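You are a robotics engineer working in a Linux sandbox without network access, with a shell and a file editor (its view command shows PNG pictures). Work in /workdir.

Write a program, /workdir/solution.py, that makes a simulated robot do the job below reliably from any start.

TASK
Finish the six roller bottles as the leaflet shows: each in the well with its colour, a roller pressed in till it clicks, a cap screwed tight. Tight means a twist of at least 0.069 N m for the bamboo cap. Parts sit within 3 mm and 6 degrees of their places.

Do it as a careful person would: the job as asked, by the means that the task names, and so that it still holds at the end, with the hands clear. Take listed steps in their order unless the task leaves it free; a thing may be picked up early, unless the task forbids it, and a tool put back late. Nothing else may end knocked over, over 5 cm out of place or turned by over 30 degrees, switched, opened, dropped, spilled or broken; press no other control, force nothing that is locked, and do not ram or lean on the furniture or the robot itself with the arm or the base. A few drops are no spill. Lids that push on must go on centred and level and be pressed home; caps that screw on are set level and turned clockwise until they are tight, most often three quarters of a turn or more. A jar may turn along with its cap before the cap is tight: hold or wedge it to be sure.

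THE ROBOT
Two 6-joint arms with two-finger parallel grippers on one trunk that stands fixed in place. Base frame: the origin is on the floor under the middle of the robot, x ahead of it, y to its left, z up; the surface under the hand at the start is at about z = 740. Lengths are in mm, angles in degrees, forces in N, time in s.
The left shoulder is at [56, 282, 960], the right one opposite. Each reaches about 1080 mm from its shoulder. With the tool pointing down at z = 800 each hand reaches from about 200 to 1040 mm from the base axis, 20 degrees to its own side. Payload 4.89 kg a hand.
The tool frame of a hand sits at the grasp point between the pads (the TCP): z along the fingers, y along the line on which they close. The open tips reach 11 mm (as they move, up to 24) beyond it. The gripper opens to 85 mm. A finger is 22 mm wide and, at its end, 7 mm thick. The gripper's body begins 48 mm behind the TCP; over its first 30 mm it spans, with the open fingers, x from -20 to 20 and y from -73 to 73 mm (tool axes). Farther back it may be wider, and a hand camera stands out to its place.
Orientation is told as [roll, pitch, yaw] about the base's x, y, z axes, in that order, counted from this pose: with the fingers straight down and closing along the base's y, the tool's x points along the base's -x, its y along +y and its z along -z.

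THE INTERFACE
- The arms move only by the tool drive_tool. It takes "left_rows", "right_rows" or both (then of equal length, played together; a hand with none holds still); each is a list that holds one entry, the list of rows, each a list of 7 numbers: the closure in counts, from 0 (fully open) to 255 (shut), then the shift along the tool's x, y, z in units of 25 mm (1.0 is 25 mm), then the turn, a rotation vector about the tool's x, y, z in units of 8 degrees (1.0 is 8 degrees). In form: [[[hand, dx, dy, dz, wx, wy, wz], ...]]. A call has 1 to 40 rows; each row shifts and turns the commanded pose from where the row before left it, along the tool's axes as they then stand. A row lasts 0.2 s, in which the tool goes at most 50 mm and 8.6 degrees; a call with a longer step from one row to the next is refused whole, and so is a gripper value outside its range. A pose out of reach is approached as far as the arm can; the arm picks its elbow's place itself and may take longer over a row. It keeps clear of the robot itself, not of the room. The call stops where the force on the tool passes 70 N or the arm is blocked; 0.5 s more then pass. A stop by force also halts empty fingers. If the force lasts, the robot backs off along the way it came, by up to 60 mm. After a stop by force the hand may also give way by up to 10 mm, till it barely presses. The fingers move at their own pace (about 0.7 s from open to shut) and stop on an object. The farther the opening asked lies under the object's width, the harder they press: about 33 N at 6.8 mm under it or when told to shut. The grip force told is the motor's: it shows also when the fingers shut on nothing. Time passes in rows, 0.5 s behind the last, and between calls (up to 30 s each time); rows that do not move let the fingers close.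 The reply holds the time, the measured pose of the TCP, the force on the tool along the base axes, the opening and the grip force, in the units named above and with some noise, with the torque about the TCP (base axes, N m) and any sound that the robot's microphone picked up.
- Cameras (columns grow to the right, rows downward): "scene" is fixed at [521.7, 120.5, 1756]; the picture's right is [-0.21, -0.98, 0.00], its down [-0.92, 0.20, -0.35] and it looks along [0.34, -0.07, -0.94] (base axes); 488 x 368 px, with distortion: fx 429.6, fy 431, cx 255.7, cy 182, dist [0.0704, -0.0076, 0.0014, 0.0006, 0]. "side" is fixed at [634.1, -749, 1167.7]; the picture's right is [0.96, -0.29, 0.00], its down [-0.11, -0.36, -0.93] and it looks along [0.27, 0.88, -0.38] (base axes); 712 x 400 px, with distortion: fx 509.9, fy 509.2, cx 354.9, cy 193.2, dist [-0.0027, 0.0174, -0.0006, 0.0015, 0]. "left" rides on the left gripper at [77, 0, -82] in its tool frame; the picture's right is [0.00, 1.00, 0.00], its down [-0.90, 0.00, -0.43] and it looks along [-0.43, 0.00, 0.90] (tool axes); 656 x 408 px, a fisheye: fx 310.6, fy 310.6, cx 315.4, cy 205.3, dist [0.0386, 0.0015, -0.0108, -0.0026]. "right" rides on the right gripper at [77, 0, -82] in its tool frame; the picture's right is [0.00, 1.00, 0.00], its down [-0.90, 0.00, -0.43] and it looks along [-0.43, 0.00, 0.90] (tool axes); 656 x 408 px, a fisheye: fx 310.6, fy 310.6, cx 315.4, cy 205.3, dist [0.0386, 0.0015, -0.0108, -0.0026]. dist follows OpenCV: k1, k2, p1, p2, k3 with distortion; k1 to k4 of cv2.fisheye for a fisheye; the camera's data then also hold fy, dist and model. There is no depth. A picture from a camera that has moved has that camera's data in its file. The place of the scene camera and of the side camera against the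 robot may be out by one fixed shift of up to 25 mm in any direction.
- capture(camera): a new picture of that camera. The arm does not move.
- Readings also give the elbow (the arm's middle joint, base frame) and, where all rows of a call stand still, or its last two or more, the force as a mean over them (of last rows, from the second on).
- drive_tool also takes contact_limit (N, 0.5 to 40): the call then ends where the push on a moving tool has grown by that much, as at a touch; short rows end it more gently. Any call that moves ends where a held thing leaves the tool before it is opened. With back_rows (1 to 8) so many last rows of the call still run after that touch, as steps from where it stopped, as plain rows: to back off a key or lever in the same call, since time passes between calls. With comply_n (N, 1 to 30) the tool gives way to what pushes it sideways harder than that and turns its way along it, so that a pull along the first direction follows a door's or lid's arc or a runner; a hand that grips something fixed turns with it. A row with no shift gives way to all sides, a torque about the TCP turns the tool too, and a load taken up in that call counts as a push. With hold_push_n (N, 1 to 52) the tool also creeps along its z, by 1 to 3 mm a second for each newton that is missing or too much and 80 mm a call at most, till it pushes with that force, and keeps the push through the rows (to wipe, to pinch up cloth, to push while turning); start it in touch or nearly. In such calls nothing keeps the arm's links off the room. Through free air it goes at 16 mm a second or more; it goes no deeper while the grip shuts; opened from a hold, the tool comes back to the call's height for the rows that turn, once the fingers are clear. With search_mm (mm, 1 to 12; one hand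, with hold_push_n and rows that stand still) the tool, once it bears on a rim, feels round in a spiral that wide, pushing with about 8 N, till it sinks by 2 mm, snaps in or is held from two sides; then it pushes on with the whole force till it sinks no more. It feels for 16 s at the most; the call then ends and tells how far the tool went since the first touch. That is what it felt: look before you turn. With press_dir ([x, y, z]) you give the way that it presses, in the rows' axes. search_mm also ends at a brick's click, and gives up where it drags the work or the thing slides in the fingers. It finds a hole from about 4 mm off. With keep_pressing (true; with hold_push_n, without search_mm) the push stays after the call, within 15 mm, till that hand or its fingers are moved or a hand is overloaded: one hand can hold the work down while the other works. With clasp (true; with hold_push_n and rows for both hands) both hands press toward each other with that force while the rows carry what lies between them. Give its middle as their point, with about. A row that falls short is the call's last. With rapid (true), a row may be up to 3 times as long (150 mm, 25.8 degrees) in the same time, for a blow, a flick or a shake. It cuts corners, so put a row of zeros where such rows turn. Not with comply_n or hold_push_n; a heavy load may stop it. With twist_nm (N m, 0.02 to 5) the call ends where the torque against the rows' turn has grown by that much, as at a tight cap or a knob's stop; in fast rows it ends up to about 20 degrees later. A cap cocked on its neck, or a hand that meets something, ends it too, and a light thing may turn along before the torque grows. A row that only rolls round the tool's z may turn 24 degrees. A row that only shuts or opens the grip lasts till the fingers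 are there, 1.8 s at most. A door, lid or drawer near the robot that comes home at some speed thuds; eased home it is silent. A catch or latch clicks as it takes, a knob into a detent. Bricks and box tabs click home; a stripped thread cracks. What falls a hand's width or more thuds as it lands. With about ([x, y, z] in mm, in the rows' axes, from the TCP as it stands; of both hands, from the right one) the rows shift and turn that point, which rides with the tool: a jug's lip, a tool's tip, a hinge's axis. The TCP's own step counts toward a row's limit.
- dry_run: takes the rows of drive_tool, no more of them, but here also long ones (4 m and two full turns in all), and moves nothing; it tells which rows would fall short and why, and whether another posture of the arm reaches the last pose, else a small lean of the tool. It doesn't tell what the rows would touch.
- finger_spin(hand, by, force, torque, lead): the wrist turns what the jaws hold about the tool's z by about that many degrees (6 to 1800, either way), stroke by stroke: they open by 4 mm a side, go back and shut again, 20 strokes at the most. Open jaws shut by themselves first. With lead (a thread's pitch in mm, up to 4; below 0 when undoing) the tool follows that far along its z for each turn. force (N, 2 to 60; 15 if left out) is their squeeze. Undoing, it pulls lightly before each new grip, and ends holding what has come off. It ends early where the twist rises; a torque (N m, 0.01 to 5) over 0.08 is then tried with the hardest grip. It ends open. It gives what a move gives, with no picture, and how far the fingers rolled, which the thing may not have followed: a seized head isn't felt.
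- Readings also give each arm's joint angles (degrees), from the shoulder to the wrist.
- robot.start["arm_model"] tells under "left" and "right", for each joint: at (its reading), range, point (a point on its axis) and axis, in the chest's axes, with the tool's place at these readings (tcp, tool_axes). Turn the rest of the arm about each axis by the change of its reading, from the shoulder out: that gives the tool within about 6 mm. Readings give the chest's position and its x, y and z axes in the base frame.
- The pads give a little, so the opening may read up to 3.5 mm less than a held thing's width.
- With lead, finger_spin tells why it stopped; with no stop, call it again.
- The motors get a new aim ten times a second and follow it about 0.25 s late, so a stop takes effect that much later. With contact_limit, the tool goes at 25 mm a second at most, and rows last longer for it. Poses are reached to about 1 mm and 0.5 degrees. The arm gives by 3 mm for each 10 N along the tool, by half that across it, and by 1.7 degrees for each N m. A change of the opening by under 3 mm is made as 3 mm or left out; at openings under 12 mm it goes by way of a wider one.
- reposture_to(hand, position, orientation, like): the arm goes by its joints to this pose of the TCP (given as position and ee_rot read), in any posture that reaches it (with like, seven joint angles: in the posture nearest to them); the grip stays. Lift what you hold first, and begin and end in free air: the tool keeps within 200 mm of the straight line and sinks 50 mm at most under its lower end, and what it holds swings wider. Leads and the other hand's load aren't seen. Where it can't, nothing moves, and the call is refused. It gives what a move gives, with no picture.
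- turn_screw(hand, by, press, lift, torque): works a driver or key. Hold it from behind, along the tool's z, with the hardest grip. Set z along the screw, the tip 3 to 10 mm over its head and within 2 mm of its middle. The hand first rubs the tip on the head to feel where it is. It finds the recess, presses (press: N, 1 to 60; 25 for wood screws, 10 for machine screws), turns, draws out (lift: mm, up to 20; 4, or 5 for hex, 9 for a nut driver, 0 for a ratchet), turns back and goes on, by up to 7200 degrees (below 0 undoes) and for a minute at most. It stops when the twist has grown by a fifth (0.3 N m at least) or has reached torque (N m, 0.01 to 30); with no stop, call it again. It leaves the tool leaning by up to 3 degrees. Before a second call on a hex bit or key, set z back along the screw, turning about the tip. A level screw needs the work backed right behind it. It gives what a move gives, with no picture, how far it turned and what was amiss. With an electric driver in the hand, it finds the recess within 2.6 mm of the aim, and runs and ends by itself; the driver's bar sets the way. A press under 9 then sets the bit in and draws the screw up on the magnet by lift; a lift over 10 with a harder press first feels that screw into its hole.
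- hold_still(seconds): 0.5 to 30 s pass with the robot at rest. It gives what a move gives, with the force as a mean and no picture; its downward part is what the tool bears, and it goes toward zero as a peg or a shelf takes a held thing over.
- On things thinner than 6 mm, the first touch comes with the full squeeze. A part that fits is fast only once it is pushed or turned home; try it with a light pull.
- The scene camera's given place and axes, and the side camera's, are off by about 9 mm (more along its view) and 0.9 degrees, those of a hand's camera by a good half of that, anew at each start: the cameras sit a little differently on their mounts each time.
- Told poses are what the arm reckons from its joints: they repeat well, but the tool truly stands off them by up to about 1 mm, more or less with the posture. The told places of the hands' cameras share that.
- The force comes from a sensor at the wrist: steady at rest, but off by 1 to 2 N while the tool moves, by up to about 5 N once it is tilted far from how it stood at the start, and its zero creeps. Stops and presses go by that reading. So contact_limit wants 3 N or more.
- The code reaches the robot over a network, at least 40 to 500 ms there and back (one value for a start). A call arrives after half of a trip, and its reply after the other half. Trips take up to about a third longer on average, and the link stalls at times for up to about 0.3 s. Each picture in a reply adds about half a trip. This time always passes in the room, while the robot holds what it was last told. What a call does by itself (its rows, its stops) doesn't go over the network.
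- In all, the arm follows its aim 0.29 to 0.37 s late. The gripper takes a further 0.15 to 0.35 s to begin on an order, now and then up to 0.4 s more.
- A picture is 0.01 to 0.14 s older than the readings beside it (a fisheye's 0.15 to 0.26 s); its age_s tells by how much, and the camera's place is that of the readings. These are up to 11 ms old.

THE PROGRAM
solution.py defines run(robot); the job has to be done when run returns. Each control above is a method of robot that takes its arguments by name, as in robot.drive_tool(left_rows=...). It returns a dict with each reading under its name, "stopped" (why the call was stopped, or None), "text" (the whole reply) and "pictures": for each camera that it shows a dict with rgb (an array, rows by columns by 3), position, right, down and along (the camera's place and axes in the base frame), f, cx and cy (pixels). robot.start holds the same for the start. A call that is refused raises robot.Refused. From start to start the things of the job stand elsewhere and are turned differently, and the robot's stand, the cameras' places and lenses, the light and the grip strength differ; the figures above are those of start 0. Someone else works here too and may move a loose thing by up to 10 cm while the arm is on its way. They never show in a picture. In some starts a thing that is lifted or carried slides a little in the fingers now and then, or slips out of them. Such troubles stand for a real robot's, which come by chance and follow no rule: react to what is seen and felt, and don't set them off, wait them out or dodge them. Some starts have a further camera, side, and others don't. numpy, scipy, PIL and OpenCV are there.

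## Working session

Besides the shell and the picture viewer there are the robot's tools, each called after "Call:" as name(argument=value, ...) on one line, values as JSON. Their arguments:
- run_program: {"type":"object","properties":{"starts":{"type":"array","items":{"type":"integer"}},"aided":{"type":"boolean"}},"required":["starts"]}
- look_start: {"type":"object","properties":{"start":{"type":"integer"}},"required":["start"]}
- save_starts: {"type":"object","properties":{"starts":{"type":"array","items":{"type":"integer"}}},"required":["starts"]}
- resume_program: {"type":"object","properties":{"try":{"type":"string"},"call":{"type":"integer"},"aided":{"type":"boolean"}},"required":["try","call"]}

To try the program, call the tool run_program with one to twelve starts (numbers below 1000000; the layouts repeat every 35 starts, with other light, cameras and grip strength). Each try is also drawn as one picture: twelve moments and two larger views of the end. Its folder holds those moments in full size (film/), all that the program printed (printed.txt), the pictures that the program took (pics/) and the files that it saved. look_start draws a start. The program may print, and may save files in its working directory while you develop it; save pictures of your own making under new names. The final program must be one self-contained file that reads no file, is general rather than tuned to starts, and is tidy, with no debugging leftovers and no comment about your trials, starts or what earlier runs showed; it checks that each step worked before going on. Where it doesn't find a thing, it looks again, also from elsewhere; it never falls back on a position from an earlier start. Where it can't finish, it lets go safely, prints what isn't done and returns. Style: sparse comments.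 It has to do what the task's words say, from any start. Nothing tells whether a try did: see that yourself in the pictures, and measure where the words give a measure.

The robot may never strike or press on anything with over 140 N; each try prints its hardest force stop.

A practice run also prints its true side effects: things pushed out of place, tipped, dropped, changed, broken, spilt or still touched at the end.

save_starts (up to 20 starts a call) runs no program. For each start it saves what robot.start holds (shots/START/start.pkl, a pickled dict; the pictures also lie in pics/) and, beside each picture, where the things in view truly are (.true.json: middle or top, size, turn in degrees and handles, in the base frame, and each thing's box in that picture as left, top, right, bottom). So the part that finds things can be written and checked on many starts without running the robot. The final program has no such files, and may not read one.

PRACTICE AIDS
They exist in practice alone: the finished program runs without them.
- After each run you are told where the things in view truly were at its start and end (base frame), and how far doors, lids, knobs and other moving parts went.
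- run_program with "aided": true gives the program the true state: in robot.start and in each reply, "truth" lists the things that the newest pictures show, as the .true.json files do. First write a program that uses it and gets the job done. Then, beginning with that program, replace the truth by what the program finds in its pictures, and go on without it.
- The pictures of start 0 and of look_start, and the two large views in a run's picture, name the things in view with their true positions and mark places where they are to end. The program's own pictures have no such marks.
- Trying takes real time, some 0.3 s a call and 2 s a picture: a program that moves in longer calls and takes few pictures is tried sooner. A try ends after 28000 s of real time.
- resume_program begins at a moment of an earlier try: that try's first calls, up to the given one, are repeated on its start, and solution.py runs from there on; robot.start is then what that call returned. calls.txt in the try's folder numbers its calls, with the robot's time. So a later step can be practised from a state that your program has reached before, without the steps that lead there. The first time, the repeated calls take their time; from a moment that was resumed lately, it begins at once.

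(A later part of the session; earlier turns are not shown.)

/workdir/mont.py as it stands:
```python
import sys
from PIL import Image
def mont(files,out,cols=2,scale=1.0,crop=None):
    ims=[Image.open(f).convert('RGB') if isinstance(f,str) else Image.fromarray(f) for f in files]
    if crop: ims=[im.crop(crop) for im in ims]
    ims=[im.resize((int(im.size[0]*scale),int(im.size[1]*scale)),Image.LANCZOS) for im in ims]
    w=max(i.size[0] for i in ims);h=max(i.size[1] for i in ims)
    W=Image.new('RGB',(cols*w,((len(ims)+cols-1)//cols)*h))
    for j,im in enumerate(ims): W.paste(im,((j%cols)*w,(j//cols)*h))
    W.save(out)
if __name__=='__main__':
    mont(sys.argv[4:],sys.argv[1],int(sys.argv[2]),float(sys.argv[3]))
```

Call:
run_program(starts=[6,13,16,17,22,26,29,34], aided=true)

```text
start 6: the program ran to its end; ended at 95 s after 76 calls; force stops 0; side effects: none; picture: runs/011_start6/film.png
truly, at the start (base frame, mm): bottle block middle [751.0, 14.0, 752.0], turned -26.0 degrees; purple roller bottle middle [766.0, 424.0, 780.0], turned -21.0 degrees; blue roller bottle middle [934.0, 268.0, 780.0], turned -42.0 degrees; green roller bottle middle [825.0, 463.0, 750.0], turned -3.0 degrees; yellow roller bottle middle [958.0, 388.0, 780.0], turned 80.0 degrees; orange roller bottle middle [846.0, 155.0, 772.0], turned -134.0 degrees; pink roller bottle middle [828.0, 358.0, 780.0], turned -23.0 degrees; steel roller middle [618.0, -227.0, 747.0], turned -116.0 degrees; bamboo cap middle [956.0, -220.0, 755.0], turned -20.0 degrees; steel roller middle [676.0, -390.0, 747.0], turned 44.0 degrees; bamboo cap middle [853.0, -412.0, 750.0], turned -106.0 degrees; steel roller middle [656.0, -356.0, 747.0], turned -159.0 degrees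; bamboo cap middle [880.0, -163.0, 758.0], turned -45.0 degrees; steel roller middle [812.0, -376.0, 755.0], turned 120.0 degrees; bamboo cap middle [763.0, -160.0, 758.0], turned 143.0 degrees; steel roller middle [902.0, -369.0, 755.0], turned -108.0 degrees
truly, at the end (base frame, mm): bottle block middle [751.0, 14.0, 752.0], turned -26.0 degrees; purple roller bottle middle [766.0, 424.0, 780.0], turned -21.0 degrees; blue roller bottle middle [934.0, 268.0, 780.0], turned -42.0 degrees; green roller bottle middle [825.0, 463.0, 750.0], turned -3.0 degrees; yellow roller bottle middle [958.0, 388.0, 780.0], turned 80.0 degrees; orange roller bottle middle [846.0, 155.0, 772.0], turned -134.0 degrees; pink roller bottle middle [828.0, 358.0, 780.0], turned -23.0 degrees; steel roller middle [618.0, -227.0, 747.0], turned -116.0 degrees; bamboo cap middle [956.0, -220.0, 755.0], turned -20.0 degrees; steel roller middle [676.0, -390.0, 747.0], turned 44.0 degrees; bamboo cap middle [853.0, -412.0, 750.0], turned -106.0 degrees; steel roller middle [656.0, -356.0, 747.0], turned -159.0 degrees; bamboo cap middle [880.0, -163.0, 758.0], turned -45.0 degrees; steel roller middle [812.0, -376.0, 755.0], turned 120.0 degrees; bamboo cap middle [763.0, -160.0, 758.0], turned 143.0 degrees; steel roller middle [902.0, -369.0, 755.0], turned -108.0 degrees
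real 100.87282586097717 1798725839.3971498

start 13: the program ran to its end; ended at 108 s after 76 calls; force stops 0; side effects: none; picture: runs/011_start13/film.png
truly, at the start (base frame, mm): bottle block middle [805.0, 19.0, 752.0], turned 84.0 degrees; purple roller bottle middle [810.0, 199.0, 780.0], turned 44.0 degrees; blue roller bottle middle [813.0, 459.0, 750.0], turned -4.0 degrees; green roller bottle middle [832.0, 284.0, 780.0], turned -101.0 degrees; yellow roller bottle middle [846.0, 365.0, 780.0], turned -153.0 degrees; orange roller bottle middle [890.0, 401.0, 780.0], turned 166.0 degrees; pink roller bottle middle [952.0, 316.0, 780.0], turned 149.0 degrees; steel roller middle [790.0, -344.0, 755.0], turned 21.0 degrees; bamboo cap middle [942.0, -296.0, 758.0], turned 55.0 degrees; steel roller middle [711.0, -319.0, 747.0], turned 108.0 degrees; bamboo cap middle [1104.0, -291.0, 750.0], turned -178.0 degrees; steel roller middle [757.0, -426.0, 747.0], turned -72.0 degrees; bamboo cap middle [951.0, -251.0, 758.0], turned 85.0 degrees; steel roller middle [859.0, -213.0, 755.0], turned 35.0 degrees; bamboo cap middle [889.0, -251.0, 758.0], turned 88.0 degrees; steel roller middle [831.0, -136.0, 747.0], turned 79.0 degrees
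truly, at the end (base frame, mm): bottle block middle [805.0, 19.0, 752.0], turned 84.0 degrees; purple roller bottle middle [810.0, 199.0, 780.0], turned 44.0 degrees; blue roller bottle middle [813.0, 459.0, 750.0], turned -4.0 degrees; green roller bottle middle [832.0, 284.0, 780.0], turned -101.0 degrees; yellow roller bottle middle [846.0, 365.0, 780.0], turned -153.0 degrees; orange roller bottle middle [890.0, 401.0, 780.0], turned 166.0 degrees; pink roller bottle middle [952.0, 316.0, 780.0], turned 149.0 degrees; steel roller middle [790.0, -344.0, 755.0], turned 21.0 degrees; bamboo cap middle [942.0, -296.0, 758.0], turned 55.0 degrees; steel roller middle [711.0, -319.0, 747.0], turned 108.0 degrees; bamboo cap middle [1104.0, -291.0, 750.0], turned -178.0 degrees; steel roller middle [757.0, -426.0, 747.0], turned -72.0 degrees; bamboo cap middle [951.0, -251.0, 758.0], turned 85.0 degrees; steel roller middle [859.0, -213.0, 755.0], turned 35.0 degrees; bamboo cap middle [889.0, -251.0, 758.0], turned 88.0 degrees; steel roller middle [831.0, -136.0, 747.0], turned 79.0 degrees
real 103.90452575683594 1798725858.6992347

start 16: the program ran to its end; ended at 95 s after 76 calls; force stops 0; side effects: none; picture: runs/011_start16/film.png
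truly, at the start (base frame, mm): bottle block middle [748.0, 131.0, 752.0], turned -14.0 degrees; purple roller bottle middle [748.0, 284.0, 780.0], turned -147.0 degrees; blue roller bottle middle [970.0, 313.0, 764.0], turned 40.0 degrees; green roller bottle middle [858.0, 260.0, 772.0], turned -52.0 degrees; yellow roller bottle middle [873.0, 505.0, 780.0], turned 172.0 degrees; orange roller bottle middle [821.0, 555.0, 750.0], turned 0.0 degrees; pink roller bottle middle [920.0, 484.0, 780.0], turned -115.0 degrees; steel roller middle [648.0, -85.0, 747.0], turned 40.0 degrees; bamboo cap middle [841.0, -384.0, 750.0], turned -83.0 degrees; steel roller middle [692.0, -212.0, 755.0], turned 45.0 degrees; bamboo cap middle [1018.0, -119.0, 750.0], turned -162.0 degrees; steel roller middle [697.0, -315.0, 747.0], turned 35.0 degrees; bamboo cap middle [820.0, -53.0, 758.0], turned 94.0 degrees; steel roller middle [750.0, -118.0, 755.0], turned -78.0 degrees; bamboo cap middle [932.0, 25.0, 750.0], turned 80.0 degrees; steel roller middle [936.0, -264.0, 755.0], turned 39.0 degrees
truly, at the end (base frame, mm): bottle block middle [748.0, 131.0, 752.0], turned -14.0 degrees; purple roller bottle middle [748.0, 284.0, 780.0], turned -147.0 degrees; blue roller bottle middle [970.0, 313.0, 764.0], turned 40.0 degrees; green roller bottle middle [858.0, 260.0, 772.0], turned -52.0 degrees; yellow roller bottle middle [873.0, 505.0, 780.0], turned 172.0 degrees; orange roller bottle middle [821.0, 555.0, 750.0], turned 0.0 degrees; pink roller bottle middle [920.0, 484.0, 780.0], turned -115.0 degrees; steel roller middle [648.0, -85.0, 747.0], turned 40.0 degrees; bamboo cap middle [841.0, -384.0, 750.0], turned -83.0 degrees; steel roller middle [692.0,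 -212.0, 755.0], turned 45.0 degrees; bamboo cap middle [1018.0, -119.0, 750.0], turned -162.0 degrees; steel roller middle [697.0, -315.0, 747.0], turned 35.0 degrees; bamboo cap middle [820.0, -53.0, 758.0], turned 94.0 degrees; steel roller middle [750.0, -118.0, 755.0], turned -78.0 degrees; bamboo cap middle [932.0, 25.0, 750.0], turned 80.0 degrees; steel roller middle [936.0, -264.0, 755.0], turned 39.0 degrees
real 101.9461760520935 1798725839.7598362

start 17: the program ran to its end; ended at 93 s after 76 calls; force stops 0; side effects: none; picture: runs/011_start17/film.png
truly, at the start (base frame, mm): bottle block middle [796.0, 66.0, 752.0], turned -120.0 degrees; purple roller bottle middle [857.0, 461.0, 780.0], turned -104.0 degrees; blue roller bottle middle [789.0, 185.0, 750.0], turned -175.0 degrees; green roller bottle middle [986.0, 361.0, 750.0], turned -84.0 degrees; yellow roller bottle middle [951.0, 305.0, 780.0], turned -8.0 degrees; orange roller bottle middle [904.0, 276.0, 780.0], turned -86.0 degrees; pink roller bottle middle [902.0, 238.0, 780.0], turned -47.0 degrees; steel roller middle [724.0, -321.0, 755.0], turned -103.0 degrees; bamboo cap middle [863.0, -302.0, 758.0], turned 144.0 degrees; steel roller middle [692.0, -244.0, 755.0], turned -110.0 degrees; bamboo cap middle [860.0, -105.0, 758.0], turned -171.0 degrees; steel roller middle [637.0, -285.0, 747.0], turned 145.0 degrees; bamboo cap middle [936.0, -288.0, 758.0], turned 156.0 degrees; steel roller middle [943.0, -127.0, 755.0], turned -17.0 degrees; bamboo cap middle [903.0, -115.0, 758.0], turned 146.0 degrees; steel roller middle [899.0, -176.0, 755.0], turned 49.0 degrees
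truly, at the end (base frame, mm): bottle block middle [796.0, 66.0, 752.0], turned -120.0 degrees; purple roller bottle middle [857.0, 461.0, 780.0], turned -104.0 degrees; blue roller bottle middle [789.0, 185.0, 750.0], turned -175.0 degrees; green roller bottle middle [986.0, 361.0, 750.0], turned -84.0 degrees; yellow roller bottle middle [951.0, 305.0, 780.0], turned -8.0 degrees; orange roller bottle middle [904.0, 276.0, 780.0], turned -86.0 degrees; pink roller bottle middle [902.0, 238.0, 780.0], turned -47.0 degrees; steel roller middle [724.0, -321.0, 755.0], turned -103.0 degrees; bamboo cap middle [863.0, -302.0, 758.0], turned 144.0 degrees; steel roller middle [692.0, -244.0, 755.0], turned -110.0 degrees; bamboo cap middle [860.0, -105.0, 758.0], turned -171.0 degrees; steel roller middle [637.0, -285.0, 747.0], turned 145.0 degrees; bamboo cap middle [936.0, -288.0, 758.0], turned 156.0 degrees; steel roller middle [943.0, -127.0, 755.0], turned -17.0 degrees; bamboo cap middle [903.0, -115.0, 758.0], turned 146.0 degrees; steel roller middle [899.0, -176.0, 755.0], turned 49.0 degrees
real 95.43578791618347 1798725855.9839725

start 22: the program ran to its end; ended at 117 s after 76 calls; force stops 0; side effects: none; picture: runs/011_start22/film.png
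truly, at the start (base frame, mm): bottle block middle [838.0, 157.0, 752.0], turned -24.0 degrees; purple roller bottle middle [819.0, 311.0, 780.0], turned -180.0 degrees; blue roller bottle middle [913.0, 228.0, 750.0], turned 0.0 degrees; green roller bottle middle [802.0, 260.0, 772.0], turned 178.0 degrees; yellow roller bottle middle [875.0, 492.0, 780.0], turned -167.0 degrees; orange roller bottle middle [939.0, 504.0, 780.0], turned 155.0 degrees; pink roller bottle middle [940.0, 331.0, 780.0], turned -81.0 degrees; steel roller middle [739.0, -228.0, 755.0], turned -147.0 degrees; bamboo cap middle [798.0, -91.0, 758.0], turned -158.0 degrees; steel roller middle [679.0, -289.0, 751.0], turned 58.0 degrees; bamboo cap middle [925.0, -37.0, 754.0], turned 101.0 degrees; steel roller middle [744.0, -151.0, 755.0], turned -54.0 degrees; bamboo cap middle [915.0, -275.0, 758.0], turned 115.0 degrees; steel roller middle [878.0, -171.0, 755.0], turned 28.0 degrees; bamboo cap middle [1011.0, -154.0, 750.0], turned 39.0 degrees; steel roller middle [847.0, -18.0, 747.0], turned -85.0 degrees
truly, at the end (base frame, mm): bottle block middle [838.0, 157.0, 752.0], turned -24.0 degrees; purple roller bottle middle [819.0, 311.0, 780.0], turned -180.0 degrees; blue roller bottle middle [913.0, 228.0, 750.0], turned 0.0 degrees; green roller bottle middle [802.0, 260.0, 772.0], turned 178.0 degrees; yellow roller bottle middle [875.0, 492.0, 780.0], turned -167.0 degrees; orange roller bottle middle [939.0, 504.0, 780.0], turned 155.0 degrees; pink roller bottle middle [940.0, 331.0, 780.0], turned -81.0 degrees; steel roller middle [739.0, -228.0, 755.0], turned -147.0 degrees; bamboo cap middle [798.0, -91.0, 758.0], turned -158.0 degrees; steel roller middle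 [679.0, -289.0, 751.0], turned 58.0 degrees; bamboo cap middle [925.0, -37.0, 754.0], turned 101.0 degrees; steel roller middle [744.0, -151.0, 755.0], turned -54.0 degrees; bamboo cap middle [915.0, -275.0, 758.0], turned 115.0 degrees; steel roller middle [878.0, -171.0, 755.0], turned 28.0 degrees; bamboo cap middle [1011.0, -154.0, 750.0], turned 39.0 degrees; steel roller middle [847.0, -18.0, 747.0], turned -85.0 degrees
real 114.94017672538757 1798725839.7999556

start 26: the program ran to its end; ended at 110 s after 76 calls; force stops 0; side effects: none; picture: runs/011_start26/film.png
truly, at the start (base frame, mm): bottle block middle [753.0, 47.0, 752.0], turned 179.0 degrees; purple roller bottle middle [782.0, 521.0, 772.0], turned -149.0 degrees; blue roller bottle middle [956.0, 290.0, 767.0], turned 101.0 degrees; green roller bottle middle [796.0, 335.0, 780.0], turned 69.0 degrees; yellow roller bottle middle [883.0, 341.0, 780.0], turned -74.0 degrees; orange roller bottle middle [772.0, 266.0, 780.0], turned 51.0 degrees; pink roller bottle middle [855.0, 286.0, 780.0], turned -124.0 degrees; steel roller middle [651.0, -292.0, 747.0], turned -95.0 degrees; bamboo cap middle [939.0, -142.0, 758.0], turned -90.0 degrees; steel roller middle [673.0, -196.0, 747.0], turned -176.0 degrees; bamboo cap middle [886.0, -130.0, 758.0], turned -130.0 degrees; steel roller middle [614.0, -62.0, 747.0], turned -80.0 degrees; bamboo cap middle [955.0, -179.0, 755.0], turned 22.0 degrees; steel roller middle [868.0, -266.0, 755.0], turned 13.0 degrees; bamboo cap middle [906.0, -280.0, 758.0], turned 151.0 degrees; steel roller middle [728.0, -305.0, 747.0], turned -54.0 degrees
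truly, at the end (base frame, mm): bottle block middle [753.0, 47.0, 752.0], turned 179.0 degrees; purple roller bottle middle [782.0, 521.0, 772.0], turned -149.0 degrees; blue roller bottle middle [956.0, 290.0, 767.0], turned 101.0 degrees; green roller bottle middle [796.0, 335.0, 780.0], turned 69.0 degrees; yellow roller bottle middle [883.0, 341.0, 780.0], turned -74.0 degrees; orange roller bottle middle [772.0, 266.0, 780.0], turned 51.0 degrees; pink roller bottle middle [855.0, 286.0, 780.0], turned -124.0 degrees; steel roller middle [651.0, -292.0, 747.0], turned -95.0 degrees; bamboo cap middle [939.0, -142.0, 758.0], turned -90.0 degrees; steel roller middle [673.0, -196.0, 747.0], turned -176.0 degrees; bamboo cap middle [886.0, -130.0, 758.0], turned -130.0 degrees; steel roller middle [614.0, -62.0, 747.0], turned -80.0 degrees; bamboo cap middle [955.0, -179.0, 755.0], turned 22.0 degrees; steel roller middle [868.0, -266.0, 755.0], turned 13.0 degrees; bamboo cap middle [906.0, -280.0, 758.0], turned 151.0 degrees; steel roller middle [728.0, -305.0, 747.0], turned -54.0 degrees
real 107.59263777732849 1798725839.6787694

start 29: the program ran to its end; ended at 91 s after 76 calls; force stops 0; side effects: none; picture: runs/011_start29/film.png
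truly, at the start (base frame, mm): bottle block middle [799.0, 60.0, 752.0], turned -158.0 degrees; purple roller bottle middle [762.0, 469.0, 780.0], turned -5.0 degrees; blue roller bottle middle [784.0, 420.0, 780.0], turned -133.0 degrees; green roller bottle middle [887.0, 407.0, 780.0], turned 135.0 degrees; yellow roller bottle middle [934.0, 516.0, 750.0], turned -75.0 degrees; orange roller bottle middle [883.0, 246.0, 750.0], turned -164.0 degrees; pink roller bottle middle [799.0, 363.0, 780.0], turned 5.0 degrees; steel roller middle [718.0, -323.0, 747.0], turned 65.0 degrees; bamboo cap middle [846.0, -66.0, 758.0], turned -43.0 degrees; steel roller middle [663.0, -78.0, 747.0], turned -64.0 degrees; bamboo cap middle [825.0, -204.0, 758.0], turned -89.0 degrees; steel roller middle [619.0, -199.0, 747.0], turned -39.0 degrees; bamboo cap middle [1015.0, -252.0, 750.0], turned -3.0 degrees; steel roller middle [876.0, -282.0, 755.0], turned -162.0 degrees; bamboo cap middle [963.0, -67.0, 750.0], turned 56.0 degrees; steel roller middle [870.0, -199.0, 755.0], turned 72.0 degrees
truly, at the end (base frame, mm): bottle block middle [799.0, 60.0, 752.0], turned -158.0 degrees; purple roller bottle middle [762.0, 469.0, 780.0], turned -5.0 degrees; blue roller bottle middle [784.0, 420.0, 780.0], turned -133.0 degrees; green roller bottle middle [887.0, 407.0, 780.0], turned 135.0 degrees; yellow roller bottle middle [934.0, 516.0, 750.0], turned -75.0 degrees; orange roller bottle middle [883.0, 246.0, 750.0], turned -164.0 degrees; pink roller bottle middle [799.0, 363.0, 780.0], turned 5.0 degrees; steel roller middle [718.0, -323.0, 747.0], turned 65.0 degrees; bamboo cap middle [873.0, -97.0, 758.0], turned 36.0 degrees; steel roller middle [663.0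, -78.0, 747.0], turned -64.0 degrees; bamboo cap middle [825.0, -204.0, 758.0], turned -89.0 degrees; steel roller middle [619.0, -199.0, 747.0], turned -39.0 degrees; bamboo cap middle [1015.0, -252.0, 750.0], turned -3.0 degrees; steel roller middle [876.0, -282.0, 755.0], turned -162.0 degrees; bamboo cap middle [963.0, -67.0, 750.0], turned 56.0 degrees; steel roller middle [870.0, -199.0, 755.0], turned 72.0 degrees
real 94.34932160377502 1798725858.5149615

start 34: the program ran to its end; ended at 94 s after 76 calls; force stops 0; side effects: none; picture: runs/011_start34/film.png
truly, at the start (base frame, mm): bottle block middle [768.0, 114.0, 752.0], turned 116.0 degrees; purple roller bottle middle [900.0, 326.0, 780.0], turned 171.0 degrees; blue roller bottle middle [917.0, 288.0, 780.0], turned 175.0 degrees; green roller bottle middle [873.0, 562.0, 750.0], turned -3.0 degrees; yellow roller bottle middle [902.0, 376.0, 780.0], turned 39.0 degrees; orange roller bottle middle [976.0, 431.0, 750.0], turned -91.0 degrees; pink roller bottle middle [793.0, 514.0, 780.0], turned 125.0 degrees; steel roller middle [653.0, -91.0, 747.0], turned 161.0 degrees; bamboo cap middle [763.0, -54.0, 758.0], turned -111.0 degrees; steel roller middle [674.0, -67.0, 747.0], turned 23.0 degrees; bamboo cap middle [918.0, -279.0, 758.0], turned 176.0 degrees; steel roller middle [668.0, -292.0, 747.0], turned -63.0 degrees; bamboo cap middle [955.0, -215.0, 750.0], turned 180.0 degrees; steel roller middle [894.0, -188.0, 755.0], turned -159.0 degrees; bamboo cap middle [750.0, -260.0, 758.0], turned 93.0 degrees; steel roller middle [862.0, -79.0, 755.0], turned 174.0 degrees
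truly, at the end (base frame, mm): bottle block middle [768.0, 114.0, 752.0], turned 116.0 degrees; purple roller bottle middle [900.0, 326.0, 780.0], turned 171.0 degrees; blue roller bottle middle [917.0, 288.0, 780.0], turned 175.0 degrees; green roller bottle middle [873.0, 562.0, 750.0], turned -3.0 degrees; yellow roller bottle middle [902.0, 376.0, 780.0], turned 39.0 degrees; orange roller bottle middle [976.0, 431.0, 750.0], turned -91.0 degrees; pink roller bottle middle [793.0, 514.0, 780.0], turned 125.0 degrees; steel roller middle [653.0, -91.0, 747.0], turned 161.0 degrees; bamboo cap middle [763.0, -54.0, 758.0], turned -111.0 degrees; steel roller middle [674.0, -67.0, 747.0], turned 23.0 degrees; bamboo cap middle [918.0, -279.0, 758.0], turned 176.0 degrees; steel roller middle [668.0, -292.0, 747.0], turned -63.0 degrees; bamboo cap middle [955.0, -215.0, 750.0], turned 180.0 degrees; steel roller middle [894.0, -188.0, 755.0], turned -159.0 degrees; bamboo cap middle [750.0, -260.0, 758.0], turned 93.0 degrees; steel roller middle [862.0, -79.0, 755.0], turned 174.0 degrees
real 97.94249725341797 1798725858.5094025
```

```bash
cd /workdir; python3 - <<'EOF'
import pickle,glob,cv2
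from mont import mont
ims=[]
for d,idx in ((6,(6,8,17)),(16,(6,9,18)),(26,(7,10,20)),(34,(5,8,19))):
    L=pickle.load(open(f'runs/011_start{d}/log.pkl','rb'))
    ims+=[cv2.imdecode(L[i]['pic']['rgb'],1) for i in idx]
mont(ims,'v/a.png',3,1)
EOF
```

```text
(no output)
```

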